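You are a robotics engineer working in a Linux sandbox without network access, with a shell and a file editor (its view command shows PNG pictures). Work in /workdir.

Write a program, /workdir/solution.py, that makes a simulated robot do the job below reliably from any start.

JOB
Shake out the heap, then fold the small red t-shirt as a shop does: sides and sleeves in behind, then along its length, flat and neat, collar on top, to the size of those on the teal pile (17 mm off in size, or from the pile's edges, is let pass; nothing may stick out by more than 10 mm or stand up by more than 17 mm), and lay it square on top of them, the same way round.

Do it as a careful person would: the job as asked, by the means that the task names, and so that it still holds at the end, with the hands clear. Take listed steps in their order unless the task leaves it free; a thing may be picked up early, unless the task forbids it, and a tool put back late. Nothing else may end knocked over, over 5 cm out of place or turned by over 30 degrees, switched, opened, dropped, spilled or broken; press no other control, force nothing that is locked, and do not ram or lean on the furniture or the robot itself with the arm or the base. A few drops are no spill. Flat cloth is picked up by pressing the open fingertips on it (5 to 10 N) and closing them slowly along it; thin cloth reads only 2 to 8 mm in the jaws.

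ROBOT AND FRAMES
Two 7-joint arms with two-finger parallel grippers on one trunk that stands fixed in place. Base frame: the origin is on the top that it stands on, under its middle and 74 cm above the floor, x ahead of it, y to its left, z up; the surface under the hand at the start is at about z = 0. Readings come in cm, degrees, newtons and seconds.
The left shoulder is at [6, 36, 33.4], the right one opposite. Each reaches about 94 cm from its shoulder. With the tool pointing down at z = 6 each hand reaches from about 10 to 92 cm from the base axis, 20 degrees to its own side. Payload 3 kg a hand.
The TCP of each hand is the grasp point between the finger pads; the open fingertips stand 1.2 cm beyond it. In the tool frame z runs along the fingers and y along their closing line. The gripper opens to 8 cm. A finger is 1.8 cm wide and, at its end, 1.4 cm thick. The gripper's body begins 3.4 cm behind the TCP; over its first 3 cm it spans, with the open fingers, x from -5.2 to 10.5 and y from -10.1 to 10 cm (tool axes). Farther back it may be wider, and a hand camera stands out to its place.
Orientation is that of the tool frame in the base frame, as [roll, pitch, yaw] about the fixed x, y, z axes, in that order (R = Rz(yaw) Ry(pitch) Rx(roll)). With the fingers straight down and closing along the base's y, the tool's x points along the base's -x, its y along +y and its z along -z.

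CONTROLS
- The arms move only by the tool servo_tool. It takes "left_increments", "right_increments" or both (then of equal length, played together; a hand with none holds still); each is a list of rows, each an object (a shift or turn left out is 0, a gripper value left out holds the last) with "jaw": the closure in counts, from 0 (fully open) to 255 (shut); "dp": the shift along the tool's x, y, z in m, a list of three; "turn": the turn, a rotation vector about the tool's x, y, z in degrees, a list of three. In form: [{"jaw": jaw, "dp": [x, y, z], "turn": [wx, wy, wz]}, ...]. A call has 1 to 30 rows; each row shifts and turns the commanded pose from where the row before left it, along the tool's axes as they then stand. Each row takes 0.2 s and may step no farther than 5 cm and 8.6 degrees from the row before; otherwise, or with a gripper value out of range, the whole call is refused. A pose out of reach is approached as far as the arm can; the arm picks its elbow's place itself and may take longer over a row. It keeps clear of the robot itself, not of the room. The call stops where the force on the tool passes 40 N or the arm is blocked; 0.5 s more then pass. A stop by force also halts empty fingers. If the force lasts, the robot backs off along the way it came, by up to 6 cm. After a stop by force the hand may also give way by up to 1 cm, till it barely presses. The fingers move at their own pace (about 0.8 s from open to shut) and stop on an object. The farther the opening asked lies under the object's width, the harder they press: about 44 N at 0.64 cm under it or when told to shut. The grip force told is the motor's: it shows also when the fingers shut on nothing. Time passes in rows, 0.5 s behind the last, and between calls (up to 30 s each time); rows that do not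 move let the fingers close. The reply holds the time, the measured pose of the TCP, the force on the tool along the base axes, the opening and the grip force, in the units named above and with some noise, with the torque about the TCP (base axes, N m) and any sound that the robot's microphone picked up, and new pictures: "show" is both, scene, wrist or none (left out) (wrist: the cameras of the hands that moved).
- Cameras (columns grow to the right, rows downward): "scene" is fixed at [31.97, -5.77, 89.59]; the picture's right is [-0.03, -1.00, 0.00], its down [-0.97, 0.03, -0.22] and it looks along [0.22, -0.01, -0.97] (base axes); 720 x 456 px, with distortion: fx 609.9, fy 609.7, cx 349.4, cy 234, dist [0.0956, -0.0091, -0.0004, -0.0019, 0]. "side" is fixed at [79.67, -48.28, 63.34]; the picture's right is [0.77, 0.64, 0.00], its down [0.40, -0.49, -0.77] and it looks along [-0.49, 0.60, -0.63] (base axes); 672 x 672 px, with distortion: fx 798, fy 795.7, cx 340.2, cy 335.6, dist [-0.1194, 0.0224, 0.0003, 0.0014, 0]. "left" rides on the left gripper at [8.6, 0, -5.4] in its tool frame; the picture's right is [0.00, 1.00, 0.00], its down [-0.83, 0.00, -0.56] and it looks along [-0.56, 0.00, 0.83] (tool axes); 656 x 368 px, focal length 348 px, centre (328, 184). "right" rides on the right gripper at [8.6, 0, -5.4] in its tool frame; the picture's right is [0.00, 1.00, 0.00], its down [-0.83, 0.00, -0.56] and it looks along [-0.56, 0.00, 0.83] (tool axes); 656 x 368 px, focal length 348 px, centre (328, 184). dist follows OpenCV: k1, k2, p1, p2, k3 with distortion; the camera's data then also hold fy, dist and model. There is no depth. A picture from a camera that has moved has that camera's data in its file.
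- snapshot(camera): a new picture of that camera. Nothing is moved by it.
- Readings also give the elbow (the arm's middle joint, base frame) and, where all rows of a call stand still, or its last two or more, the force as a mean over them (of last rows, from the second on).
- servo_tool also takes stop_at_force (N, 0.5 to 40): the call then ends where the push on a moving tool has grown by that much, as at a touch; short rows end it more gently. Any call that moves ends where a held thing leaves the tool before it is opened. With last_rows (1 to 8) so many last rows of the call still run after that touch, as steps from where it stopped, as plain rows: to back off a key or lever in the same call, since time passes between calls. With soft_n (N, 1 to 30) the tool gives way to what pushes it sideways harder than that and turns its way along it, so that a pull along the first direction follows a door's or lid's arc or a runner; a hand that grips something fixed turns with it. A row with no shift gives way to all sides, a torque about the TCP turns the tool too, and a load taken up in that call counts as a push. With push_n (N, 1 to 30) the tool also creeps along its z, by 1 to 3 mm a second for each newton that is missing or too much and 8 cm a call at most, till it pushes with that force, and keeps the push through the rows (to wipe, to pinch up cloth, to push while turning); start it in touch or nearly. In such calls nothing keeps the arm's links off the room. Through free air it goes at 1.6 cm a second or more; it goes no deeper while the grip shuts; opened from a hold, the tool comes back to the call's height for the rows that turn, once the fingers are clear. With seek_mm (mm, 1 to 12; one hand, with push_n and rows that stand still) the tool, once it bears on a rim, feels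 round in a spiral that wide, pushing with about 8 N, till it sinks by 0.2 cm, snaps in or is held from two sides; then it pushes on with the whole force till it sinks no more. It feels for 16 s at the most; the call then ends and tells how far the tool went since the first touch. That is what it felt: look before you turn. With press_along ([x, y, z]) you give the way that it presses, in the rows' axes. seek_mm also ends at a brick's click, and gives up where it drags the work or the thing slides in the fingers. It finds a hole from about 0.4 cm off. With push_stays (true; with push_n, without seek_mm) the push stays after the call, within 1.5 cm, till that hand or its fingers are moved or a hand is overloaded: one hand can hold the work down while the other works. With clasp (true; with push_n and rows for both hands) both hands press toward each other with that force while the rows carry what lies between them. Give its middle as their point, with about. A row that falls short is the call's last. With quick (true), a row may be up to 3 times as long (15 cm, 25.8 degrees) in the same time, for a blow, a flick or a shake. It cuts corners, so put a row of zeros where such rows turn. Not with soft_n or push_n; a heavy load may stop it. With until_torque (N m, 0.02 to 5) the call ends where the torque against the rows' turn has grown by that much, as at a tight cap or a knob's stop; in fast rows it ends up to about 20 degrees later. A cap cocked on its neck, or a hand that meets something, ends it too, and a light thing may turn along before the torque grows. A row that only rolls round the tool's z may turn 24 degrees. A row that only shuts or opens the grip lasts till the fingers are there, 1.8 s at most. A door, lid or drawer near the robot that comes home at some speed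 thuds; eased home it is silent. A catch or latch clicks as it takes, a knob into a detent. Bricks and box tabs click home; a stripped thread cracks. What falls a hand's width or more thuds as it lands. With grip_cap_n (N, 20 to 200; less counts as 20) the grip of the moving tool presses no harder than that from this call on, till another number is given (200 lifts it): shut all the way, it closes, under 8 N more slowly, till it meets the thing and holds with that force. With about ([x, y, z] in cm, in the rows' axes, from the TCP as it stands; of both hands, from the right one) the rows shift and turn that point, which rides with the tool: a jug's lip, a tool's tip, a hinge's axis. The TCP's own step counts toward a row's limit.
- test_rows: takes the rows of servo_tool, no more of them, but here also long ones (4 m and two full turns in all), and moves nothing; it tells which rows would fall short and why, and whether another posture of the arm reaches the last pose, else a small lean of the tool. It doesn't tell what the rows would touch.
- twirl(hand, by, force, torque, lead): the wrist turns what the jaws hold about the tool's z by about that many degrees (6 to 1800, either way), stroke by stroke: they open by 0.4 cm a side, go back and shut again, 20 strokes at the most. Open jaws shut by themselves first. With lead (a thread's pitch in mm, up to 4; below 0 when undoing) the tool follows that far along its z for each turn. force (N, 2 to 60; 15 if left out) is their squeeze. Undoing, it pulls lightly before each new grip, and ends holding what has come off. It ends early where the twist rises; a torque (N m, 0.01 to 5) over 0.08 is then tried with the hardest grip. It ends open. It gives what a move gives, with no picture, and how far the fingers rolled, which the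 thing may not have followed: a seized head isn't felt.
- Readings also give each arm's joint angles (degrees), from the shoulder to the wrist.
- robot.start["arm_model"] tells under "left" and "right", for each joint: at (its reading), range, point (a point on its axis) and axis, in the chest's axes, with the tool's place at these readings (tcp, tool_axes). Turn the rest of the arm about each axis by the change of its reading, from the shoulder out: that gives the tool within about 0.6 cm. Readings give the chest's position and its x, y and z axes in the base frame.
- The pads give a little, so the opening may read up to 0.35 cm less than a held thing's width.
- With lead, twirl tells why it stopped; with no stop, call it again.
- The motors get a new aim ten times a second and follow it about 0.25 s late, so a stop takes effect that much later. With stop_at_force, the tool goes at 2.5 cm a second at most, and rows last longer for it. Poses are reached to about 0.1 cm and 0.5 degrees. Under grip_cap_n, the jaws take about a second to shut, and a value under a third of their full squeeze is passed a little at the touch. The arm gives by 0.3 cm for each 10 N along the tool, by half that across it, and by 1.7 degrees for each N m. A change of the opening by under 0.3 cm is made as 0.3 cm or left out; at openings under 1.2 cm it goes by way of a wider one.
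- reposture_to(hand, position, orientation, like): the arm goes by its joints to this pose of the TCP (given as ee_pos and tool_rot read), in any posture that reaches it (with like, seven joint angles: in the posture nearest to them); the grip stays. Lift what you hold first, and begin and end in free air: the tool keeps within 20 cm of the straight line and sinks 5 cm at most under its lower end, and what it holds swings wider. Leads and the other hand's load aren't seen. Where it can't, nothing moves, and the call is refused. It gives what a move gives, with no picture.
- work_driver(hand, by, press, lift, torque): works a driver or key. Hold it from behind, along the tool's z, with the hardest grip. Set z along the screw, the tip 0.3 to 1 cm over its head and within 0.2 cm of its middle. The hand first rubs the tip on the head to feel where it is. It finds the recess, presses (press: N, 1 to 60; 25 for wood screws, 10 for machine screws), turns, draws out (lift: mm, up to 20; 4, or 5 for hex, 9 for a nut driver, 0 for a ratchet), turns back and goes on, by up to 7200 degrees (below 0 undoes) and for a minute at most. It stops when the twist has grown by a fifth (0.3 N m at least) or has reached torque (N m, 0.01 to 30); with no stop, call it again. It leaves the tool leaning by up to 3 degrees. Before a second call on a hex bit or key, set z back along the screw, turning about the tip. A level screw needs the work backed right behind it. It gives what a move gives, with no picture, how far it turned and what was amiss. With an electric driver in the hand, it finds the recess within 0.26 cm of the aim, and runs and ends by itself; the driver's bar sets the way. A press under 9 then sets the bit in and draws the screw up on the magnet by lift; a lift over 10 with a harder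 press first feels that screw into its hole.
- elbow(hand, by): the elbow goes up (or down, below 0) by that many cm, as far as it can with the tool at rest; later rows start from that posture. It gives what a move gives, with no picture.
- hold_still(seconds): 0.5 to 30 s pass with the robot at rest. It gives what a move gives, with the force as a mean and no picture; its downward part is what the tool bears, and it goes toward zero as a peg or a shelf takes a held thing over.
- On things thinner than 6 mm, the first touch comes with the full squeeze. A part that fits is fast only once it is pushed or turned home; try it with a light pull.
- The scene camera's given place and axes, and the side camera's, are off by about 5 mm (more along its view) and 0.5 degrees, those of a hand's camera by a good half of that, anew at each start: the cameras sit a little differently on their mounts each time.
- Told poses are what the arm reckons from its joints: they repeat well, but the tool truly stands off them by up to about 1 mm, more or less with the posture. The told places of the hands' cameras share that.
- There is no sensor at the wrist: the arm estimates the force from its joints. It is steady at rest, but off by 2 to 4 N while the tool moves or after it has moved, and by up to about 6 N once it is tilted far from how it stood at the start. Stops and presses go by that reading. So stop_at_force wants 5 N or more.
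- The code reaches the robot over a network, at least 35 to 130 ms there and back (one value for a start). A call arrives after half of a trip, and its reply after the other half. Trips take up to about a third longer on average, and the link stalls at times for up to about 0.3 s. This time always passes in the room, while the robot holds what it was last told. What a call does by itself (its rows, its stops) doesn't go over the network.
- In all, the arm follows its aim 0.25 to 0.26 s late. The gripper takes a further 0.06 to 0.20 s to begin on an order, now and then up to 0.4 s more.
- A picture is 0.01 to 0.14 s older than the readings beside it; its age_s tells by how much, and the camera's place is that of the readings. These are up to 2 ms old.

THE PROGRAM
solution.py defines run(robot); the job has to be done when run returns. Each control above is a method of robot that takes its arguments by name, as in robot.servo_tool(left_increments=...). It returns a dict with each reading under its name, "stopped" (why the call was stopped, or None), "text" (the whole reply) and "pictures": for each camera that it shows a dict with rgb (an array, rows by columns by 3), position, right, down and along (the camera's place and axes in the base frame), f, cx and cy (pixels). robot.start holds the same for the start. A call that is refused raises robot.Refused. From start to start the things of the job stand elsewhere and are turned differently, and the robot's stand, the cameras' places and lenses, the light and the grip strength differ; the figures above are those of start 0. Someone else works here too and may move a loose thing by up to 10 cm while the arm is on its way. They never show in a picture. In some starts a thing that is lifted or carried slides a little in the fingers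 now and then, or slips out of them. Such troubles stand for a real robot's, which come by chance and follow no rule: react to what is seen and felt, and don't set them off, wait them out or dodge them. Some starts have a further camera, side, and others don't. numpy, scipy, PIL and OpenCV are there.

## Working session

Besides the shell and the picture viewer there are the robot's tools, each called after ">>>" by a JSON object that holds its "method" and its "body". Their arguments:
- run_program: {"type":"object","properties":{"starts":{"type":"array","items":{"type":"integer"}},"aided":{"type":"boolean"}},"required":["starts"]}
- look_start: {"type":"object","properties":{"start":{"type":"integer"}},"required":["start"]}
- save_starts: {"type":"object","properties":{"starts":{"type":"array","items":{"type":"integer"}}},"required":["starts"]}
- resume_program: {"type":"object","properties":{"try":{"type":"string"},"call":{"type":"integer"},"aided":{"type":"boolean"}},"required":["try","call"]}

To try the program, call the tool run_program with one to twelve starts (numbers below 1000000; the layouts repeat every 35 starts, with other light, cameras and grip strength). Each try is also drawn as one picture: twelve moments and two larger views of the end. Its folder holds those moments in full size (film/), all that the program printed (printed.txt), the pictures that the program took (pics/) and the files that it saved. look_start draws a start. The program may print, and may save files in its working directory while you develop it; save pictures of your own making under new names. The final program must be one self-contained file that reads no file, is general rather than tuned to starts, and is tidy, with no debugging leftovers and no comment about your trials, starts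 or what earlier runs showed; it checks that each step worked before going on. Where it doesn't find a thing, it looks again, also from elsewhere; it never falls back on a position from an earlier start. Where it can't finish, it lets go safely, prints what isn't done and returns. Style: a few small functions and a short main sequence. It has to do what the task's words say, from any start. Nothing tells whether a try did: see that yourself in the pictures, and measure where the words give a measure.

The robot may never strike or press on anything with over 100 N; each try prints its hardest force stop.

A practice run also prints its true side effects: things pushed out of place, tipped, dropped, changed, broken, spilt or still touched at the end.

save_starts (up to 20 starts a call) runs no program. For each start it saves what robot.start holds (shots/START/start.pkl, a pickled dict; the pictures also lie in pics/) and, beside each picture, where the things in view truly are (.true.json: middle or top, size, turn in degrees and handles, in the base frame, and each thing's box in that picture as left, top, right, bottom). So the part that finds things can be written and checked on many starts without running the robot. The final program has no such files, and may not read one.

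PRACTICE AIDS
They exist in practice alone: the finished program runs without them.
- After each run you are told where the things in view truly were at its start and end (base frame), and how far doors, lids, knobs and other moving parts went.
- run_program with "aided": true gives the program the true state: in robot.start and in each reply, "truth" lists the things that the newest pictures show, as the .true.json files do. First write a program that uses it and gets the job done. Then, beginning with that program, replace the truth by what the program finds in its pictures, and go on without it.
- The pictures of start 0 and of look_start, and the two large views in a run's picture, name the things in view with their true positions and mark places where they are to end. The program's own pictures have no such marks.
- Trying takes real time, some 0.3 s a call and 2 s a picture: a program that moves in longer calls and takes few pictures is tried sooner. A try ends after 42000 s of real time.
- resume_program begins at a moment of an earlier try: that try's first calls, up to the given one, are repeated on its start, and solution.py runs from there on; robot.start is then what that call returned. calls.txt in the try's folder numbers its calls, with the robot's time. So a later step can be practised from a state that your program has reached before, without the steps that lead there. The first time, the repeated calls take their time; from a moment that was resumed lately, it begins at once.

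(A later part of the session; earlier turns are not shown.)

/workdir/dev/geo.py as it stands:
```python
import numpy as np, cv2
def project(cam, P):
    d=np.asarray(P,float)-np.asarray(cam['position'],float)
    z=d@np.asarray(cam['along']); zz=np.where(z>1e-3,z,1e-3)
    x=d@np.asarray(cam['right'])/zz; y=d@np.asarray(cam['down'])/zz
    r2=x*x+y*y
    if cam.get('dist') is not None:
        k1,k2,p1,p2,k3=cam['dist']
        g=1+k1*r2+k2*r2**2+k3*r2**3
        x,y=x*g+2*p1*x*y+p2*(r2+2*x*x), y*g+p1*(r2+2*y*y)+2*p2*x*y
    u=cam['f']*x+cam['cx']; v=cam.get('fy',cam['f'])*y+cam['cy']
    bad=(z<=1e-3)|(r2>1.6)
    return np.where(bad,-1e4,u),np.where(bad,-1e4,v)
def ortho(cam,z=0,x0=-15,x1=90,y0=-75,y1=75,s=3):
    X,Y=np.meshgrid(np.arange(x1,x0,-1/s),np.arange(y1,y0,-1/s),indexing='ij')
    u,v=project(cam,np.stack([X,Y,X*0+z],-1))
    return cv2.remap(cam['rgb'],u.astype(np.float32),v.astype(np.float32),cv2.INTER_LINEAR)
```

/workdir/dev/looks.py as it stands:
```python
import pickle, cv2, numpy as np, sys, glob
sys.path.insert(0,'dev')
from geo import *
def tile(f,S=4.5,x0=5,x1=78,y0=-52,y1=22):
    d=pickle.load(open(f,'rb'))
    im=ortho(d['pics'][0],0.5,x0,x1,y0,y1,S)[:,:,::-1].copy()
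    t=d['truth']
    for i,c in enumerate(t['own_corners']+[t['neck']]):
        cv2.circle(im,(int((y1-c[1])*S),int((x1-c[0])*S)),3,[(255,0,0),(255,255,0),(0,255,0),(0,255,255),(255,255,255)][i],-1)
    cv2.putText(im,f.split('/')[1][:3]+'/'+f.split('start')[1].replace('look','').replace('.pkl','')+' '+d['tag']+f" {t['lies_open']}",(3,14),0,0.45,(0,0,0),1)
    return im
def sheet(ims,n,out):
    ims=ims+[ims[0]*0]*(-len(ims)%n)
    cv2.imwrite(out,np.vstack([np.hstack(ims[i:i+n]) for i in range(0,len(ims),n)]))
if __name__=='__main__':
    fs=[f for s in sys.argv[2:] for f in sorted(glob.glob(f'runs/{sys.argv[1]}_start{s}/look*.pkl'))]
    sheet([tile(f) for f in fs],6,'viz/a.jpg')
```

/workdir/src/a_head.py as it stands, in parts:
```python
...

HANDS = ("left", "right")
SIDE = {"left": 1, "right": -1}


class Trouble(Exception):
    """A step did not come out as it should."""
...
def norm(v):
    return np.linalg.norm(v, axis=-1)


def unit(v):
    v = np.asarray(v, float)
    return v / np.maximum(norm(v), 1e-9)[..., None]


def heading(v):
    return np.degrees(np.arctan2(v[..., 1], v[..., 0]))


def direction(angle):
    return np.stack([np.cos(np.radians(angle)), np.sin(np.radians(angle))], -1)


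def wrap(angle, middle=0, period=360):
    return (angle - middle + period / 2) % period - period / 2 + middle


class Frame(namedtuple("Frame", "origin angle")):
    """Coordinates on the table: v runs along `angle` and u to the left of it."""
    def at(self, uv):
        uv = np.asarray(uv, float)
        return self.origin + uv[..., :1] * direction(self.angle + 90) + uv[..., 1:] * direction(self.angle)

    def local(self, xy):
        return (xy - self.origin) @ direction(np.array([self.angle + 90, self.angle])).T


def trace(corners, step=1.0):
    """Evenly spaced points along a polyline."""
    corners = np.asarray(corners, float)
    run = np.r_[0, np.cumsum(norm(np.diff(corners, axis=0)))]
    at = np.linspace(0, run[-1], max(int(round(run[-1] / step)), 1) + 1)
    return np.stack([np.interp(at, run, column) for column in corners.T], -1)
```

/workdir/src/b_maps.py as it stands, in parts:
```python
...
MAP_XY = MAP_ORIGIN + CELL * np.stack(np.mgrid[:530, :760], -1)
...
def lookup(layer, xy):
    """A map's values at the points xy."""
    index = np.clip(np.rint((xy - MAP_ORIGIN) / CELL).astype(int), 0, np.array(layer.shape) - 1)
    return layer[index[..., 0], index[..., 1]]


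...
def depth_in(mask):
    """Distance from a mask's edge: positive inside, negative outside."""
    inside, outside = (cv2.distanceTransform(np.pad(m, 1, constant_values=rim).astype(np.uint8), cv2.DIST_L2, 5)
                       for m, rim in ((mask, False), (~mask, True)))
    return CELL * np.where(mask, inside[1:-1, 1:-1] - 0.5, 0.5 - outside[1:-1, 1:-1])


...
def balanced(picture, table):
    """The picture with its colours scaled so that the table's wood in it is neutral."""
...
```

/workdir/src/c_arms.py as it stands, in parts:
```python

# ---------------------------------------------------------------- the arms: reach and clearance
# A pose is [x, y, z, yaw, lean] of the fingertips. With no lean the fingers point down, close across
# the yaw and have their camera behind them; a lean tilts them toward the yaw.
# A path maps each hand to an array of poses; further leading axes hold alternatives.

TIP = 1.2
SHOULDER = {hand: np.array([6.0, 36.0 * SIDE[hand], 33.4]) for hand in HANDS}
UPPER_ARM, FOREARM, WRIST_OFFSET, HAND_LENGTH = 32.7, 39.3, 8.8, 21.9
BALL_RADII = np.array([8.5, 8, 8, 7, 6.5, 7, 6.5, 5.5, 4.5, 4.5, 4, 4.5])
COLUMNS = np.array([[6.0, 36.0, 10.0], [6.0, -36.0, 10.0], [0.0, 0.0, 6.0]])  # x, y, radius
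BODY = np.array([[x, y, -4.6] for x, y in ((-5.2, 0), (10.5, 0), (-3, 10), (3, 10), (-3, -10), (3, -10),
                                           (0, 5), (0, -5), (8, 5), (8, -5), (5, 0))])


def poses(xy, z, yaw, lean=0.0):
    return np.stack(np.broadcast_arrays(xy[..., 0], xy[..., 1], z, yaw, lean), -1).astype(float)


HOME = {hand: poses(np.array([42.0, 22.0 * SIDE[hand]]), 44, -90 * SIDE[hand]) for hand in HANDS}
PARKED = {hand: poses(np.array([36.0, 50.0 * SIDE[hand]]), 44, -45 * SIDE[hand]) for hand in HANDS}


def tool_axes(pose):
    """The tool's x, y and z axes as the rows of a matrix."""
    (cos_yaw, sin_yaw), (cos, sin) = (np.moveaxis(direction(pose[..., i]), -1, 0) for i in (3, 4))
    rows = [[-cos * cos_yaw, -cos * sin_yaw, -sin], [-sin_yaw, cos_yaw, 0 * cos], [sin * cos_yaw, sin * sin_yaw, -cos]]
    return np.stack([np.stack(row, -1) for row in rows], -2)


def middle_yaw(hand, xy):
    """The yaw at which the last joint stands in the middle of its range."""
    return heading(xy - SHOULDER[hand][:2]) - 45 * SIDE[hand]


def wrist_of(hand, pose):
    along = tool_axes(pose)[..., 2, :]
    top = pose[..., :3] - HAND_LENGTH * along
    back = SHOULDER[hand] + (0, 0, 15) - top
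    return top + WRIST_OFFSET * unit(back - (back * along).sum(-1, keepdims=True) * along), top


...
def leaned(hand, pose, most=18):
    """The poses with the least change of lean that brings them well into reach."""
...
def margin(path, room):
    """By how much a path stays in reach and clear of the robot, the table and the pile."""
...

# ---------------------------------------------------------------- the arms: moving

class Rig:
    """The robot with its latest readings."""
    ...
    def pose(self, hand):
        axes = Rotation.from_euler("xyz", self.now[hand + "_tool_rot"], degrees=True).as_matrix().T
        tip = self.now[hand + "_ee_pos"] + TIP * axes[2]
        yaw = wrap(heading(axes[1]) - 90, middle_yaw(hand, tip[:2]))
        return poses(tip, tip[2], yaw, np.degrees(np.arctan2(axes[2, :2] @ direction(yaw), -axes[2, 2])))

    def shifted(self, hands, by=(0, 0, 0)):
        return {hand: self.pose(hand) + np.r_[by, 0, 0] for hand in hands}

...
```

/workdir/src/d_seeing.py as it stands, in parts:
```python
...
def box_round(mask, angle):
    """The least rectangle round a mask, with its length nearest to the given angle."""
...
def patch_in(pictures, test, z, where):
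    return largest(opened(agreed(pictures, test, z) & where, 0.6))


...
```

```bash
cd /workdir; cat > dev/t8.py <<'E'
import pickle, cv2, numpy as np, sys, time,os
sys.path.insert(0,'dev')
from looks import sheet
np.set_printoptions(precision=1,suppress=True,linewidth=200)
exec(''.join(open(f'src/{n}.py').read() for n in ('a_head','b_maps','c_arms','d_seeing')))
half=np.array([(0,0),(14.8,0),(14.8,23),(19,22),(24,29.5),(14.5,36.5),(5.5,41.3),(0,39.5)])
OUT=trace(np.r_[half,half[::-1]*(-1,1)],3)
def room_of(s):
    d=pickle.load(open(f'data/s{s}.pkl','rb')); T=np.load(f'data/table{s}.npy')
    if d['truth']:
        top=max([x for x in d['truth'] if 'teal' in x['name']],key=lambda x:x['centre'][2]); P=Frame(np.array(top['centre'][:2]),top['yaw']+90)
    else: P=Frame(np.array([26.,17.]),-100)
    pm=(np.abs(P.local(MAP_XY))<(10.2,12.2)).all(-1); pd=depth_in(pm)
    free=np.minimum(depth_in(T),-pd-2.5)
    for x,y,r in COLUMNS: free=np.minimum(free,norm(MAP_XY-(x,y))-r-2)
    return Room(T,depth_in(T),free,pd,4.7),P
def pairs(a,b,za,zb,axis):
    out=[]
    for (l,r,zl,zr,t) in ((a,b,za,zb,axis-90),(b,a,zb,za,axis+90)):
        t=wrap(t); lean=np.clip(3.5*(11-norm(a-b)/2),0,14)
        out.append({'left':leaned('left',poses(l,zl,t-90,lean)),'right':leaned('right',poses(r,zr,t+90,lean))})
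    return out
def ev(s):
    room,P=room_of(s)
    g=np.stack(np.meshgrid(np.arange(10,85,3.),np.arange(-60,60,3.),np.arange(-180,180,15.)),-1).reshape(-1,3)
    F=Frame(g[:,None,:2],g[:,None,2])
    on=lookup(room.free_depth,F.at(OUT)).min(-1); g=g[on>0.5]; on=on[on>0.5]
    F=Frame(g[:,None,:2],g[:,None,2]); R={}
    if not len(g): return g,{}
    for sd in (1,-1):
        k=np.array([0,0.5,1])
        a=F.at(np.stack([sd*(14-9.6*k),1.2+0*k],-1)); b=F.at(np.stack([sd*(22-25.6*k),27+0*k],-1))
        R[f'side{sd}']=np.max([margin(p,room) for p in pairs(b,a,np.array([0,10,0]),np.array([0,4,0]),F.angle)],0)
    a,b=(F.at(np.array([(sd*7.5,38),(sd*7.5,19),(sd*7.5,0)])) for sd in (1,-1)); z=np.array([0,16,0])
    R['len']=np.max([margin(p,room) for p in pairs(a,b,z,z,F.angle+90)],0)
    a,b=(F.at(np.array([(sd*7.5,1),(sd*7.5,12)])) for sd in (1,-1)); z=np.array([0,30])
    pick=[margin(p,room) for p in pairs(a,b,z,z,F.angle+90)]
    Q=Frame(P.origin,P.angle+180); a,b=(Q.at(np.array([(sd*7.5,-8),(sd*7.5,12)])) for sd in (1,-1)); z=np.array([5,26])
    put=[margin(p,room) for p in pairs(a,b,z,z,Q.angle+90)]
    R['put']=np.maximum(*[np.minimum(x,y) for x,y in zip(pick,put)])
    a,b=(F.at(np.array([(sd*14,2),(sd*14,25),(sd*14,46)])) for sd in (1,-1)); z=np.array([0,20,44])
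    l=[margin(p,room) for p in pairs(a,b,z,z,F.angle+90)]
    drag=lookup(room.free_depth,F.at(np.array([(-16,40),(16,40),(-8,47),(8,47)]))).min(-1)
    R['lay']=np.maximum(*l); R['swap']=np.minimum(*l); R['drag']=drag; R['PUT']=np.array(put)
    return g,R
if __name__=='__main__':
  for s in map(int,sys.argv[1:]):
    t=time.time(); g,R=ev(s)
    if not R: print(s,'none'); continue
    good=np.min([R[k] for k in ('side1','side-1','len','put','lay')],0); g1=np.min([R[k] for k in ('len','put','lay')],0)
    i=np.argmax(np.minimum(good,R['drag']+2)); j=np.argmax(np.minimum(R['swap'],R['drag']+2)); k=np.argmax(np.minimum(g1,R['drag']+2))
    print(s,len(g),'put',R['PUT'],'good',(good>0).sum(),np.unique(g[good>0,2]).astype(int),g[i],round(good[i],1),round(R['drag'][i],1),'| 1h',(g1>0).sum(),g[k],round(g1[k],1),'| swap',(R['swap']>0).sum(),g[j],round(R['swap'][j],1),'both',((R['swap']>0)&(good>0)).sum(),round(time.time()-t,1))
E
python dev/t8.py 0 1 2 3 4 5 7 8 10 12 13 15 16 19 20 22 27 29 30 31 34
```

```text
0 875 put [ 5.4 -9.4] good 4 [60 75] [ 34. -30.  75.] 0.5 -0.1 | 1h 28 [ 31. -30.  45.] 2.1 | swap 5 [ 43. -30. 105.] 1.4 both 0 0.5
1 1356 put [ -7.4 -12.3] good 0 [] [ 34. -48.  75.] -7.4 16.8 | 1h 0 [ 34. -48.  75.] -7.4 | swap 7 [ 43. -30. 105.] 1.4 both 0 0.7
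2 626 put [-0.3 -8.3] good 0 [] [ 34. -30.  75.] -0.3 1.8 | 1h 0 [ 34. -33.  75.] -0.3 | swap 5 [ 43. -30. 105.] 1.4 both 0 0.4
3 408 put [ -7.3 -15.8] good 0 [] [ 31. -24.  90.] -7.3 9.4 | 1h 0 [ 31. -24.  90.] -7.3 | swap 0 [  46.   24. -105.] -0.7 both 0 0.3
4 1307 put [-4.  -5.1] good 0 [] [ 37. -42.  75.] -4.0 0.2 | 1h 0 [ 31. -51.  45.] -4.0 | swap 0 [  58.    9. -120.] -4.2 both 0 0.7
5 395 put [  3.8 -10.7] good 0 [] [ 31. -33.  60.] -1.5 -2.8 | 1h 0 [ 25. -30.  30.] -0.8 | swap 0 [ 40. -36. 105.] -2.6 both 0 0.3
7 637 put [-1.2 -8.9] good 0 [] [ 31. -30.  60.] -1.2 3.5 | 1h 0 [ 34. -33.  75.] -1.2 | swap 6 [ 43. -30. 105.] 1.4 both 0 0.4
8 406 put [ 1.5 -8.2] good 1 [75] [ 34. -30.  75.] 0.3 -0.0 | 1h 5 [ 19.  -3. -15.] 1.5 | swap 4 [ 43. -30. 105.] 1.4 both 0 0.3
10 1980 put [-4.  -6.7] good 0 [] [ 37. -42.  75.] -4.0 7.9 | 1h 0 [ 28. -54.  30.] -4.0 | swap 0 [ 46. -33. 105.] -1.2 both 0 0.9
12 1127 put [-10.8 -16.4] good 0 [] [ 34. -45.  90.] -10.8 10.7 | 1h 0 [ 34. -45.  90.] -10.8 | swap 7 [ 43. -30. 105.] 1.4 both 0 0.6
13 1 put [ 5.1 -9.9] good 0 [] [ 58.  24. 150.] -14.5 -3.5 | 1h 0 [ 58.  24. 150.] -12.3 | swap 0 [ 58.  24. 150.] -12.5 both 0 0.2
15 688 put [ -1.7 -12.7] good 0 [] [ 34. -33.  75.] -1.7 5.1 | 1h 0 [ 28. -33.  45.] -1.7 | swap 4 [ 43. -30. 105.] 1.4 both 0 0.4
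16 1705 put [-2.2 -7.1] good 0 [] [ 28. -24.  15.] -2.2 8.3 | 1h 0 [ 28. -54.  30.] -2.2 | swap 0 [ 40. -42. 105.] -6.4 both 0 0.8
19 174 put [ 7.2 -6.8] good 0 [] [ 34. -51.  75.] -7.2 -4.7 | 1h 0 [ 25. -42.  15.] -2.6 | swap 0 [  61.  -33. -180.] -12.8 both 0 0.2
20 247 put [  6.6 -10.2] good 0 [] [ 22. -24.  60.] -1.0 0.4 | 1h 2 [ 16.  -3. -15.] 1.3 | swap 1 [ 40. -30. 105.] 0.4 both 0 0.2
22 536 put [-0.6 -8.6] good 0 [] [ 31. -30.  60.] -0.6 2.2 | 1h 0 [ 34. -33.  75.] -0.6 | swap 5 [ 43. -30. 105.] 1.4 both 0 0.3
27 849 put [-12.7 -19.8] good 0 [] [ 34. -33. 105.] -12.7 0.3 | 1h 0 [ 34. -33. 105.] -12.7 | swap 7 [ 43. -30. 105.] 1.4 both 0 0.4
29 1049 put [-10.5 -16.8] good 0 [] [ 37. -39. 105.] -10.5 4.1 | 1h 0 [ 34. -39.  90.] -10.5 | swap 7 [ 43. -30. 105.] 1.4 both 0 0.5
30 345 put [ 2.8 -9.1] good 0 [] [ 37. -42.  75.] -3.5 -0.4 | 1h 0 [ 28. -36.  30.] -0.3 | swap 0 [ 40. -39. 105.] -3.8 both 0 0.3
31 1048 put [ -3.5 -13.6] good 0 [] [ 34. -36.  75.] -3.5 7.9 | 1h 0 [ 34. -36.  75.] -3.5 | swap 8 [ 43. -30. 105.] 1.4 both 0 0.5
34 995 put [ -2.7 -13.3] good 0 [] [ 31. -30.  75.] -2.7 10.3 | 1h 0 [ 34. -33.  90.] -2.7 | swap 11 [ 43. -30. 105.] 1.4 both 0 0.5
```

```bash
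cd /workdir; python - <<'E'
s=open('src/c_arms.py').read()
i=s.index('# ---------------------------------------------------------------- the arms: moving')
head='''

# ---------------------------------------------------------------- the arms: reach and clearance
# A pose is [x, y, z, yaw, tilt x, tilt y] of the fingertips. Untilted, the fingers point down, close across
# the yaw and have their camera behind them; the tilt is the way and the angle by which they point aside.
# A path maps each hand to an array of poses; further leading axes hold alternatives.

TIP = 1.2
SHOULDER = {hand: np.array([6.0, 36.0 * SIDE[hand], 33.4]) for hand in HANDS}
UPPER_ARM, FOREARM, WRIST_OFFSET, HAND_LENGTH = 32.7, 39.3, 8.8, 21.9
BALL_RADII = np.array([8.5, 8, 8, 7, 6.5, 7, 6.5, 5.5, 4.5, 4.5, 4, 4.5])
HAND_BALLS = np.array([[0, 0, -13], [0, 6, -8], [0, -6, -8], [7, 0, -7], [0, 0, -6]])
UNDERSIDE = np.array([[x, y, -4.6] for x, y in ((-5.2, 0), (10.5, 0), (-3, 10), (3, 10), (-3, -10), (3, -10),
                                                (0, 5), (0, -5), (9, 3), (9, -3), (5, 0))])
COLUMNS = np.array([[6.0, 36.0, 10.0], [6.0, -36.0, 10.0], [0.0, 0.0, 6.0]])  # x, y, radius


def poses(xy, z, yaw, tilt=np.zeros(2)):
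    return np.stack(np.broadcast_arrays(xy[..., 0], xy[..., 1], z, yaw, tilt[..., 0], tilt[..., 1]), -1).astype(float)


HOME = {hand: poses(np.array([42.0, 22.0 * SIDE[hand]]), 44, -90 * SIDE[hand]) for hand in HANDS}
PARKED = {hand: poses(np.array([36.0, 50.0 * SIDE[hand]]), 44, -45 * SIDE[hand]) for hand in HANDS}


def tool_axes(pose):
    """The tool's x, y and z axes as the rows of a matrix."""
    angle, way = np.radians(norm(pose[..., 4:]))[..., None], unit(pose[..., 4:])
    rows = []
    for level in (-direction(pose[..., 3]), direction(pose[..., 3] + 90)):
        part = (level * way).sum(-1, keepdims=True)
        rows.append(np.concatenate([level + part * (np.cos(angle) - 1) * way, part * np.sin(angle)], -1))
    return np.stack(rows + [np.concatenate([np.sin(angle) * way, -np.cos(angle)], -1)], -2)


def middle_yaw(hand, xy):
    """The yaw at which the last joint stands in the middle of its range."""
    return heading(xy - SHOULDER[hand][:2]) - 45 * SIDE[hand]


def wrist_of(hand, pose, axes):
    """The wrist, and the top of the hand's axis."""
    along = axes[..., 2, :]
    top = pose[..., :3] - HAND_LENGTH * along
    back = SHOULDER[hand] + (0, 0, 15) - top
    return top + WRIST_OFFSET * unit(back - (back * along).sum(-1, keepdims=True) * along), top


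def own_margin(hand, pose, room):
    """By how much a pose is in reach and keeps the hand's body off the table and the pile."""
    axes = tool_axes(pose)
    span = norm(wrist_of(hand, pose, axes)[0] - SHOULDER[hand])
    twist = np.abs(pose[..., 3] - middle_yaw(hand, pose[..., :2]))
    body = pose[..., None, :3] + UNDERSIDE @ axes
    over_pile = np.maximum(-lookup(room.pile_depth, body[..., :2]), 3 * (body[..., 2] - room.pile_top - 0.5))
    return np.min([71 - span, span - 21, (155 - twist) / 5, over_pile.min(-1), 3 * (body[..., 2].min(-1) - 1)], 0)


def eased(hand, pose, room):
    """The poses, tilted as little as will bring them well into reach."""
    best, merit = pose.copy(), np.minimum(own_margin(hand, pose, room), 2)
    tight = merit < 2
    outward = unit(pose[tight][:, :2] - SHOULDER[hand][:2])
    angles = np.array([0, 8, -8, 16, -16, 24, -24, 32, -32, 40, 48])[:, None]
    others = pose[tight] + np.pad(angles[..., None] * outward, ((0, 0), (0, 0), (4, 0)))
    merits = np.minimum(own_margin(hand, others, room), 2) - 0.04 * np.abs(angles)
    best[tight] = others[merits.argmax(0), np.arange(tight.sum())]
    return best


def balls(hand, pose):
    """Middles of the balls that stand for an arm, from the shoulder to the hand."""
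    axes = tool_axes(pose)
    wrist, top = wrist_of(hand, pose, axes)
    out = wrist - SHOULDER[hand]
    span = np.clip(norm(out), 10, UPPER_ARM + FOREARM - 0.1)[..., None]
    ahead = (span ** 2 + UPPER_ARM ** 2 - FOREARM ** 2) / (2 * span)
    up = unit((0, 0, 1) - unit(out)[..., 2:] * unit(out))
    elbow = SHOULDER[hand] + ahead * unit(out) + np.sqrt(np.maximum(UPPER_ARM ** 2 - ahead ** 2, 0)) * up
    arm = [SHOULDER[hand] + k * (elbow - SHOULDER[hand]) for k in (0.1, 0.55)]
    arm += [elbow + k * (wrist - elbow) for k in (0, 0.35, 0.7, 1)] + [top]
    return np.concatenate([np.stack(arm, -2), pose[..., None, :3] + HAND_BALLS @ axes], -2)


def margin(path, room):
    """By how much a path stays in reach and clear of the robot, the table and the pile."""
    path = dict(PARKED, **path)
    middles = {hand: balls(hand, path[hand]) for hand in HANDS}
    gaps = norm(middles["left"][..., None, :] - middles["right"][..., None, :, :]) - BALL_RADII - BALL_RADII[:, None]
    least = gaps.min((-1, -2))
    for hand in HANDS:
        columns = norm(middles[hand][..., 5:, None, :2] - COLUMNS[:, :2]) - COLUMNS[:, 2] - BALL_RADII[5:, None]
        least = np.minimum(least, np.minimum(own_margin(hand, path[hand], room), columns.min((-1, -2)) + 2))
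    return least.min(-1)


def facing_hands(left, right, heights, turn, room):
    """Both hands facing each other; at no turn the left one is to the left of the right one."""
    inward = np.clip(1.8 * (22 - norm(left - right)), 0, 14)[..., None] * direction(turn - 90)
    return {hand: eased(hand, poses(xy, z, turn - 90 * SIDE[hand], SIDE[hand] * inward), room)
            for hand, xy, z in zip(HANDS, (left, right), heights)}


'''
tail=s[i:]
tail=tail.replace('''        yaw = wrap(heading(axes[1]) - 90, middle_yaw(hand, tip[:2]))
        return poses(tip, tip[2], yaw, np.degrees(np.arctan2(axes[2, :2] @ direction(yaw), -axes[2, 2])))''','''        tilt = unit(axes[2, :2]) * np.degrees(np.arccos(np.clip(-axes[2, 2], -1, 1)))
        untilted = tool_axes(poses(tip, 0, 0, tilt)) @ axes[1]
        return poses(tip, tip[2], wrap(heading(untilted * (-1, 1, 1)) - 90, middle_yaw(hand, tip[:2])), tilt)''').replace("np.r_[by, 0, 0]","np.r_[by, 0, 0, 0]")
open('src/c_arms.py','w').write(head+tail)
s=open('dev/t8.py').read()
i=s.index('def pairs'); j=s.index('def ev')
s=s[:i]+'''def pairs(a,b,za,zb,axis):
    return [facing_hands(l,r,(zl,zr),wrap(t),ROOM[0]) for (l,r,zl,zr,t) in ((a,b,za,zb,axis-90),(b,a,zb,za,axis+90))]
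ROOM=[None]
'''+s[j:]
s=s.replace("room,P=room_of(s)","room,P=room_of(s); ROOM[0]=room")
open('dev/t8.py','w').write(s)
E
python - <<'E'
import numpy as np
exec(''.join(open(f'/workdir/src/{n}.py').read() for n in ('a_head','b_maps','c_arms')))
p=np.array([40,10,20,-70,12,-20.]); A=tool_axes(p); print(np.round(A@A.T,6),np.linalg.det(A))
class R: start={'left_tool_rot':Rotation.from_matrix(A.T).as_euler('xyz',degrees=True),'left_ee_pos':p[:3]-TIP*A[2]}
print(Rig(R).pose('left'))
E
python dev/t8.py 0 1 2 3 4 5 7 8 10 12 13 15 16 19 20 22 27 29 30 31 34
```

```text
[[ 1. -0. -0.]
 [-0.  1. -0.]
 [-0. -0.  1.]] 1.0
[ 40.  10.  20. -70.  12. -20.]
0 875 put [ 6.1 -8.3] good 63 [-45 -30 -15   0  15  30  45  60  75] [ 19.  -3. -30.] 2.2 7.9 | 1h 116 [ 34. -33.  60.] 2.7 | swap 12 [ 40. -30. 105.] 1.4 both 0 0.7
1 1356 put [ 2.5 -8.9] good 166 [-90 -75 -60 -45 -30 -15   0  15  30  45  60  75] [ 34. -27.  60.] 2.5 3.0 | 1h 273 [ 34. -42.  45.] 2.5 | swap 15 [ 40. -30. 105.] 1.4 both 0 0.9
2 626 put [ 1.7 -8.6] good 54 [-45 -30 -15   0  15  30  45  75] [ 16.  -3. -15.] 1.7 3.9 | 1h 78 [ 34. -30.  75.] 1.7 | swap 13 [ 40. -30. 105.] 1.4 both 0 0.5
3 408 put [  2.6 -14.2] good 59 [-90 -75 -60 -45 -30 -15   0  15  30  45  60  75] [16.  0.  0.] 2.4 1.1 | 1h 76 [ 28. -15.  60.] 2.6 | swap 3 [  43.   27. -105.] 1.2 both 0 0.3
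4 1307 put [-1.8 -4.4] good 0 [] [ 46. -36.  75.] -1.8 3.7 | 1h 0 [ 31. -51.  45.] -1.8 | swap 0 [ 43. -39. 105.] -1.6 both 0 1.0
5 395 put [ 4.4 -9.8] good 14 [-45 -30] [ 25.   3. -45.] 1.8 4.0 | 1h 27 [ 19.  -3. -30.] 2.3 | swap 3 [ 40. -33. 105.] 1.2 both 0 0.4
7 637 put [ 3.6 -8.6] good 64 [-75 -45 -30 -15   0  15  30  45  60  75] [ 19.  -3. -30.] 2.3 2.6 | 1h 88 [ 22.   6. -30.] 3.1 | swap 14 [ 40. -30. 105.] 1.4 both 0 0.5
8 406 put [ 3.6 -8.2] good 29 [-45 -30 -15  45  75] [ 19.  -3. -30.] 2.3 0.1 | 1h 41 [ 16.  -3. -15.] 2.1 | swap 10 [ 40. -30. 105.] 1.4 both 0 0.4
10 1980 put [-6.8 -6.6] good 0 [] [ 34. -48.  90.] -6.6 6.1 | 1h 0 [ 34. -48.  60.] -6.6 | swap 6 [ 40. -36. 105.] 0.4 both 0 1.4
12 1127 put [  1.3 -10.4] good 204 [-90 -75 -60 -45 -30 -15   0  15  30  45  60  75  90] [ 31. -30.  60.] 1.3 5.9 | 1h 261 [ 31. -36.  45.] 1.3 | swap 17 [ 40. -30. 105.] 1.4 both 0 0.8
13 1 put [  5.4 -10. ] good 0 [] [ 58.  24. 150.] -11.5 -3.5 | 1h 0 [ 58.  24. 150.] -11.5 | swap 0 [ 58.  24. 150.] -11.8 both 0 0.1
15 688 put [  2.9 -12.7] good 79 [-75 -60 -45 -30 -15   0  15  30  45  60  75] [ 19.  -3. -30.] 2.3 2.1 | 1h 107 [ 28.   9. -60.] 2.8 | swap 11 [ 40. -30. 105.] 1.4 both 0 0.5
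16 1705 put [-0.4 -7. ] good 0 [] [ 28. -30.   0.] -0.4 10.5 | 1h 0 [ 28. -51.  30.] -0.4 | swap 0 [ 49. -39. 120.] -1.7 both 0 1.2
19 174 put [ 7.  -6.7] good 0 [] [ 22. -12. -45.] -3.1 6.6 | 1h 0 [ 22. -12. -45.] -1.0 | swap 0 [ 22. -12. -45.] -7.4 both 0 0.3
20 247 put [ 6.9 -9.5] good 9 [-45 -30 -15  75] [ 13.  -3. -15.] 0.3 0.9 | 1h 15 [ 25.   6. -60.] 2.0 | swap 3 [ 40. -30. 105.] 1.4 both 0 0.3
22 536 put [ 4.1 -8.7] good 56 [-45 -30 -15   0  15  30  45  60  75] [ 19.  -3. -30.] 2.3 2.7 | 1h 81 [ 19.   0. -15.] 2.7 | swap 12 [ 40. -30. 105.] 1.4 both 0 0.4
27 849 put [ -1.4 -14.6] good 0 [] [ 25. -27.  60.] -1.4 9.1 | 1h 0 [ 34. -30.  90.] -1.4 | swap 14 [ 40. -30. 105.] 1.4 both 0 0.6
29 1049 put [  1.2 -11.2] good 232 [-90 -75 -60 -45 -30 -15   0  15  30  45  60  75  90] [ 31. -30.  60.] 1.2 6.5 | 1h 280 [ 28. -30.  45.] 1.2 | swap 16 [ 40. -30. 105.] 1.4 both 0 0.6
30 345 put [ 3.4 -8.9] good 8 [-45 -30 -15] [ 22.  -6. -30.] 1.4 3.7 | 1h 16 [ 25.  -6. -30.] 1.8 | swap 0 [ 40. -39. 105.] -0.2 both 0 0.3
31 1048 put [  1.7 -10.9] good 186 [-90 -75 -60 -45 -30 -15   0  15  30  45  60  75  90] [ 28. -27.  45.] 1.7 -0.1 | 1h 228 [ 31. -30.  60.] 1.7 | swap 20 [ 40. -30. 105.] 1.4 both 0 0.7
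34 995 put [  2.1 -11. ] good 193 [-90 -75 -60 -45 -30 -15   0  15  30  45  60  75] [ 31. -24.  60.] 2.1 2.5 | 1h 233 [ 34. -27.  75.] 2.1 | swap 20 [ 40. -30. 105.] 1.4 both 0 0.6
```

```bash
cd /workdir; cat > src/c_arms.py <<'E'


# ---------------------------------------------------------------- the arms: reach and clearance
# A pose is [x, y, z, yaw, tilt x, tilt y] of the fingertips. Untilted, the fingers point down, close across
# the yaw and have their camera behind them; the tilt is the way and the angle by which they point aside.
# A station holds the poses of the left and the right hand, a path is an array of stations, and further
# leading axes hold alternative paths.

TIP = 1.2
SHOULDERS = np.array([[6.0, 36.0, 33.4], [6.0, -36.0, 33.4]])
UPPER_ARM, FOREARM, WRIST_OFFSET, HAND_LENGTH = 32.7, 39.3, 8.8, 21.9
BALL_RADII = np.array([8.5, 8, 8, 7, 6.5, 7, 6.5, 5.5, 4.5, 4.5, 4, 4.5])
HAND_BALLS = np.array([[0, 0, -13], [0, 6, -8], [0, -6, -8], [7, 0, -7], [0, 0, -6]])
UNDERSIDE = np.array([[x, y, -4.6] for x, y in ((-5.2, 0), (10.5, 0), (-3, 10), (3, 10), (-3, -10), (3, -10),
                                                (0, 5), (0, -5), (9, 3), (9, -3), (5, 0))])
COLUMNS = np.array([[6.0, 36.0, 10.0], [6.0, -36.0, 10.0], [0.0, 0.0, 6.0]])  # x, y, radius
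TILTS = np.vstack([(0, 0)] + [size * direction(np.arange(0, 360, 360 / count))
                              for size, count in ((10, 6), (20, 8), (32, 10), (45, 10))])
COMFORT = 2.0  # a margin beyond this is worth nothing more

HOME = np.array([[42.0, 22, 44, -90, 0, 0], [42, -22, 44, 90, 0, 0]])
PARKED = np.array([[34.0, 52, 44, -45, 0, 0], [34, -52, 44, 45, 0, 0]])


def poses(xy, z, yaw, tilt=np.zeros(2)):
    return np.stack(np.broadcast_arrays(xy[..., 0], xy[..., 1], z, yaw, tilt[..., 0], tilt[..., 1]), -1).astype(float)


def tool_axes(pose):
    """The tool's x, y and z axes as the rows of a matrix."""
    angle, way = np.radians(norm(pose[..., 4:]))[..., None], unit(pose[..., 4:])
    rows = []
    for level in (-direction(pose[..., 3]), direction(pose[..., 3] + 90)):
        part = (level * way).sum(-1, keepdims=True)
        rows.append(np.concatenate([level + part * (np.cos(angle) - 1) * way, part * np.sin(angle)], -1))
    return np.stack(rows + [np.concatenate([np.sin(angle) * way, -np.cos(angle)], -1)], -2)


def middle_yaw(hand, xy):
    """The yaw at which the last joint stands in the middle of its range."""
    return heading(xy - SHOULDERS[hand, :2]) - 45 * SIDES[hand]


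def arm_at(hand, pose, room):
    """Middles of the balls that stand for an arm, and its margin of reach and of room for the hand."""
    shoulder, axes = SHOULDERS[hand], tool_axes(pose)
    along = axes[..., 2, :]
    top = pose[..., :3] - HAND_LENGTH * along
    back = shoulder + (0, 0, 15) - top
    wrist = top + WRIST_OFFSET * unit(back - (back * along).sum(-1, keepdims=True) * along)
    span, out = norm(wrist - shoulder), unit(wrist - shoulder)
    ahead = np.clip((span ** 2 + UPPER_ARM ** 2 - FOREARM ** 2) / (2 * span), -UPPER_ARM, UPPER_ARM)[..., None]
    elbow = shoulder + ahead * out + np.sqrt(UPPER_ARM ** 2 - ahead ** 2) * unit((0, 0, 1) - out[..., 2:] * out)
    arm = [shoulder + k * (elbow - shoulder) for k in (0.1, 0.55)]
    arm += [elbow + k * (wrist - elbow) for k in (0, 0.35, 0.7, 1)] + [top]
    balls = np.concatenate([np.stack(arm, -2), pose[..., None, :3] + HAND_BALLS @ axes], -2)

    twist = np.abs(pose[..., 3] - middle_yaw(hand, pose[..., :2]))
    bend = np.degrees(np.arccos(np.clip((unit(wrist - elbow) * along).sum(-1), -1, 1)))
    columns = norm(balls[..., 5:, None, :2] - COLUMNS[:, :2]) - COLUMNS[:, 2] - BALL_RADII[5:, None]
    body = pose[..., None, :3] + UNDERSIDE @ axes
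    over_pile = np.maximum(-lookup(room.pile_depth, body[..., :2]), 3 * (body[..., 2] - room.pile_top - 0.5))
    return balls, np.min([71 - span, span - 21, (155 - twist) / 5, (115 - bend) / 5, columns.min((-1, -2)) + 2,
                          over_pile.min(-1), 3 * (body[..., 2].min(-1) - 1)], 0)


def gap_between(balls, others):
    squares = (balls ** 2).sum(-1)[..., None] + (others ** 2).sum(-1)[..., None, :] - 2 * balls @ others.swapaxes(-1, -2)
    return (np.sqrt(np.abs(squares)) - BALL_RADII - BALL_RADII[:, None]).min((-1, -2))


def margins(stations, room):
    """By how much each station is in reach and clear of the robot, the table and the pile."""
    (left, left_margin), (right, right_margin) = (arm_at(hand, stations[..., hand, :], room) for hand in BOTH)
    return np.min([left_margin, right_margin, gap_between(left, right)], 0)


def eased(paths, room):
    """The paths with the hands tilted where they are short of room, and each path's merit: its margin, less for tilts."""
    paths, found = paths.copy(), margins(paths, room)
    tight = (found < COMFORT) & (found.min(-1, keepdims=True) > -16)
    stations, rows = paths[tight], np.arange(tight.sum())
    options = stations + np.pad(TILTS, ((0, 0), (4, 0)))[:, None, None]
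    arms = [arm_at(hand, options[..., hand, :], room) for hand in BOTH]
    cost = 0.03 * norm(TILTS)[:, None]
    picks = [(np.minimum(margin, COMFORT) - cost).argmax(0) for _, margin in arms]
    for hand in BOTH * 2:
        balls, margin = arms[hand]
        gap = gap_between(balls, arms[1 - hand][0][picks[1 - hand], rows])
        picks[hand] = (1.5 * np.minimum(margin, COMFORT) + np.minimum(gap, COMFORT) - 2 * cost).argmax(0)
    paths[tight] = np.stack([options[picks[hand], rows, hand] for hand in BOTH], -2)
    found[tight] = margins(paths[tight], room)
    return paths, np.minimum(found, 2 * COMFORT).min(-1) - 0.02 * norm(paths[..., 4:]).mean((-1, -2))


def best_of(paths, room, bonus=0):
    """The best of some alternative paths."""
    paths, merits = eased(np.asarray(paths), room)
    if merits.max() < -1.5:
        raise Trouble("the arms have no room for the next move")
    return paths[np.argmax(np.where(merits < min(merits.max(), 0), -np.inf, merits + bonus))]


def facing_hands(left, right, left_z, right_z, turn):
    """Stations with the hands facing each other; at no turn the left one is to the left of the right one."""
    inward = np.clip(1.8 * (22 - norm(left - right)), 0, 12)[..., None] * direction(turn - 90)
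    return np.stack(np.broadcast_arrays(poses(left, left_z, turn - 90, inward), poses(right, right_z, turn + 90, -inward)), -2)


def one_hand(hand, pose):
    """Stations with the other hand parked."""
    return np.where(np.arange(2)[:, None] == hand, pose[..., None, :], PARKED)


def swing(start, end, count=7):
    """Stations between two others, the hands turning about their middle."""
    k = np.linspace(0, 1, count + 2)[1:-1]
    path = start + k[:, None, None] * (end - start)
    first, last = (station[LEFT, :2] - station[RIGHT, :2] for station in (start, end))
    angles = [wrap(heading(line), station[:, 3].mean() + 90) for line, station in ((first, start), (last, end))]
    half = np.interp(k, (0, 1), (norm(first), norm(last)))[:, None] / 2 * direction(np.interp(k, (0, 1), angles))
    path[..., :2] = path[..., :2].mean(1, keepdims=True) + SIDES[:, None] * half[:, None]
    return path


def moved(station, by=(0, 0), z=None):
    """The station shifted over the table, and set to another height."""
    station = station + np.r_[by, 0, 0, 0, 0]
    if z is not None:
        station[..., 2] = z
    return station


# ---------------------------------------------------------------- the arms: moving

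class Rig:
    """The robot with its latest readings."""

    def __init__(self, robot):
        self.robot, self.now = robot, robot.start

    def tool(self, hand):
        turn = Rotation.from_euler("xyz", self.now[NAMES[hand] + "_tool_rot"], degrees=True)
        return np.array(self.now[NAMES[hand] + "_ee_pos"]), turn

    def pose(self, hand):
        place, turn = self.tool(hand)
        _, closing, along = turn.as_matrix().T
        tip, tilt = place + TIP * along, unit(along[:2]) * np.degrees(np.arccos(np.clip(-along[2], -1, 1)))
        untilted = tool_axes(poses(tip, 0, 0, tilt)) @ closing
        return poses(tip, tip[2], wrap(heading(untilted * (-1, 1, 1)) - 90, middle_yaw(hand, tip[:2])), tilt)

    def station(self):
        return np.stack([self.pose(hand) for hand in BOTH])

    def check_hold(self, hands):
        if any(self.now[NAMES[hand] + "_finger_gap"] < 0.08 for hand in hands):
            raise Trouble("the cloth is not in the fingers")

    def rows(self, hand, path, jaws):
        place, turn = self.tool(hand)
        rows = []
        for index, pose in enumerate(path[:, hand]):
            axes = tool_axes(pose)
            next_place, next_turn = pose[:3] - TIP * axes[2], Rotation.from_matrix(axes.T)
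            rows.append({"dp": (turn.inv().apply(next_place - place) / 100).tolist(),
                         "turn": (turn.inv() * next_turn).as_rotvec(degrees=True).tolist()})
            if index in jaws:
                rows[-1]["jaw"] = int(round(255 * (1 - jaws[index] / 8)))
            place, turn = next_place, next_turn
        return rows

    def play(self, path, hands=BOTH, jaws=(), **options):
        """One call with a row for each station; jaws maps row numbers to openings."""
        rows = {NAMES[hand] + "_increments": self.rows(hand, np.asarray(path), jaws) for hand in hands}
        self.now = self.robot.servo_tool(**rows, **options)

    def go(self, *legs, hands=BOTH, step=4.6, opening=None, **options):
        """Move through stations and paths, and check that the hands got there."""
        path = np.concatenate([np.reshape(leg, (-1, 2, 6)) for leg in (self.station(),) + legs])
        moves = np.diff(path, axis=0)[:, hands]
        turning = (np.abs(moves[..., 3]) + 0.6 * norm(moves[..., 4:])) / 7 + norm(moves[..., 4:]) / 17
        ends = np.r_[0, np.cumsum(np.maximum((norm(moves[..., :3]) + 0.15 * turning) / step, turning).max(1) + 1e-3)]
        at = np.linspace(0, ends[-1], int(ends[-1]) + 2)[1:]
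        rows = np.stack([np.interp(at, ends, column) for column in path.reshape(-1, 12).T], -1).reshape(-1, 2, 6)
        for first in range(0, len(rows), 30):
            part = rows[first:first + 30]
            self.play(part, hands, () if opening is None or first else {0: opening}, **options)
            if self.now["stopped"] and "stop_at_force" in options:
                return
            if self.now["stopped"] or norm((self.station() - part[-1])[hands, :3]).max() > 2:
                raise Trouble("a move was cut short: %s" % (self.now["stopped"] or "out of reach"))

    def travel(self, goal, room, height, *then, **options):
        """Go to a station by the clearest of several ways at the given height, and then on."""
        here, ways = self.station(), []
        start, end = (moved(station, z=np.maximum(station[:, 2], height)) for station in (here, goal))
        straight = start + np.linspace(0, 1, 9)[1:-1, None, None] * (end - start)
        for way in (straight, swing(start, end)):
            for detour in ((0, 0), HOME[:, :2].mean(0) - way[3, :, :2].mean(0), (10, 0)):
                ways.append(np.concatenate([[start], way + np.hanning(9)[1:-1, None, None] * np.r_[detour, 0, 0, 0, 0], [end]]))
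        spread = [norm(way[:, LEFT, :2] - way[:, RIGHT, :2]) for way in ways]
        strain = np.array([np.abs(line - np.linspace(line[0], line[-1], len(line))).max() for line in spread])
        self.go(best_of(ways, room, -0.3 * strain - (0, 0.8, 0.8) * 2 * np.ones(6)), goal, *then, **options)

    def picture(self, hand):
        picture = self.robot.snapshot(camera=NAMES[hand])["pictures"][NAMES[hand]]
        return {key: np.asarray(picture[key]) for key in ("rgb", "position", "right", "down", "along", "f", "cx", "cy")}
E
python - <<'E'
s=open('/workdir/src/a_head.py').read()
s=s.replace('''HANDS = ("left", "right")
SIDE = {"left": 1, "right": -1}
''','''LEFT, RIGHT = BOTH = (0, 1)
NAMES = ("left", "right")
SIDES = np.array([1, -1])
''')
open('/workdir/src/a_head.py','w').write(s)
s=open('/workdir/src/c_arms.py').read()
s=s.replace("-0.3 * strain - (0, 0.8, 0.8) * 2 * np.ones(6))","-0.3 * strain - np.tile((0, 0.8, 0.8), 2))")
open('/workdir/src/c_arms.py','w').write(s)
E
cat > dev/t8.py <<'E'
import pickle, cv2, numpy as np, sys, time,os
sys.path.insert(0,'dev')
np.set_printoptions(precision=1,suppress=True,linewidth=200)
exec(''.join(open(f'src/{n}.py').read() for n in ('a_head','b_maps','c_arms','d_seeing')))
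def room_of(s):
    d=pickle.load(open(f'data/s{s}.pkl','rb')); T=np.load(f'data/table{s}.npy')
    V=[balanced(v,T) for v in d['views'][:6]]
    if d['truth']:
        top=max([x for x in d['truth'] if 'teal' in x['name']],key=lambda x:x['centre'][2]); P=Frame(np.array(top['centre'][:2]),top['yaw']+90)
    else: P=box_round(patch_in(V,is_teal,3.7,T),-100).frame
    pm=(np.abs(P.local(MAP_XY))<(10.2,12.2)).all(-1); pd=depth_in(pm)
    free=np.minimum(depth_in(T),-pd-2.5)
    for x,y,r in COLUMNS: free=np.minimum(free,norm(MAP_XY-(x,y))-r-2)
    return Room(T,depth_in(T),free,pd,4.7),P
def pairs(a,b,za,zb,axis):
    return np.stack([facing_hands(l,r,zl,zr,wrap(t)) for (l,r,zl,zr,t) in ((a,b,za,zb,axis-90),(b,a,zb,za,axis+90))])
if __name__=='__main__':
  for s in map(int,sys.argv[1:]):
    room,P=room_of(s)
    Q=Frame(P.origin,P.angle+180); a,b=(Q.at(np.array([(sd*7.5,-9),(sd*7.5,2),(sd*7.5,12)])) for sd in (1,-1)); z=np.array([5,15,26])
    p,m=eased(pairs(a,b,z,z,Q.angle+90),room); print(s,P,m,margins(p,room)[m.argmax()],norm(p[m.argmax()][...,4:]).T.ravel())
E
python dev/t8.py 0 1 3 4 10 12 13 16 18 19 27 29 31 34
```

```text
0 Frame(origin=array([54.7, 26.7]), angle=158.0) [  3.8 -16.7] [7.3 8.5 5.9] [12. 12. 12. 12. 12. 12.]
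1 Frame(origin=array([48.5, 34.9]), angle=202.0) [  1.5 -21.3] [1.8 2.  2.3] [12.  12.  12.  12.  12.  36.8]
3 Frame(origin=array([37. , 48.9]), angle=189.0) [  1.4 -28.7] [2.  1.8 2.6] [12.  12.  12.  12.  20.7 51.6]
4 Frame(origin=array([26.1, 16.2]), angle=np.float64(-102.5)) [0.7 1.7] [2.3 2.1 2.2] [12.  20.2 40.9  9.  12.  34.3]
10 Frame(origin=array([26.2, 22. ]), angle=214.0) [-3.  -6.1] [-2.6  3.6  2.7] [38.8 39.6 10.5 12.  12.  12. ]
12 Frame(origin=array([50.5, 39.4]), angle=198.0) [  0.4 -26.3] [5.6 4.3 0.8] [12.  12.  12.  12.  27.6 50. ]
13 Frame(origin=array([44.8, 32.5]), angle=150.0) [ 3.8 -7.4] [4.8 6.4 7.6] [12. 12. 12. 12. 12. 12.]
16 Frame(origin=array([31.4, 15.9]), angle=221.0) [ 1.8 -3.3] [2.1 3.6 3.7] [40.2 25.8  2.9 12.  12.  12. ]
18 Frame(origin=array([34.6, 17.3]), angle=232.0) [ 2.7 -0.4] [3.  3.4 3.3] [30.1 23.7  4.6 12.  12.  12. ]
19 Frame(origin=array([55.6,  0.2]), angle=162.0) [ 3.8 -5.2] [7.3 8.5 7.7] [12. 12. 12. 12. 12. 12.]
27 Frame(origin=array([39.8, 50.1]), angle=198.0) [ -2.4 -31.2] [ 1.7  2.6 -2. ] [12.  12.  12.  12.  37.5 55.2]
29 Frame(origin=array([45.9, 43. ]), angle=198.0) [  0.3 -27.3] [2.9 3.9 0.7] [12.  12.  12.  12.  27.6 50. ]
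31 Frame(origin=array([50.7, 43.3]), angle=165.0) [  1.3 -27.9] [1.7 2.8 1.7] [12.  12.  12.  12.  21.8 31. ]
34 Frame(origin=array([43. , 48.4]), angle=164.0) [  1.8 -28.1] [2.5 2.2 2.2] [12.  12.  12.  21.8 21.8 31. ]
```

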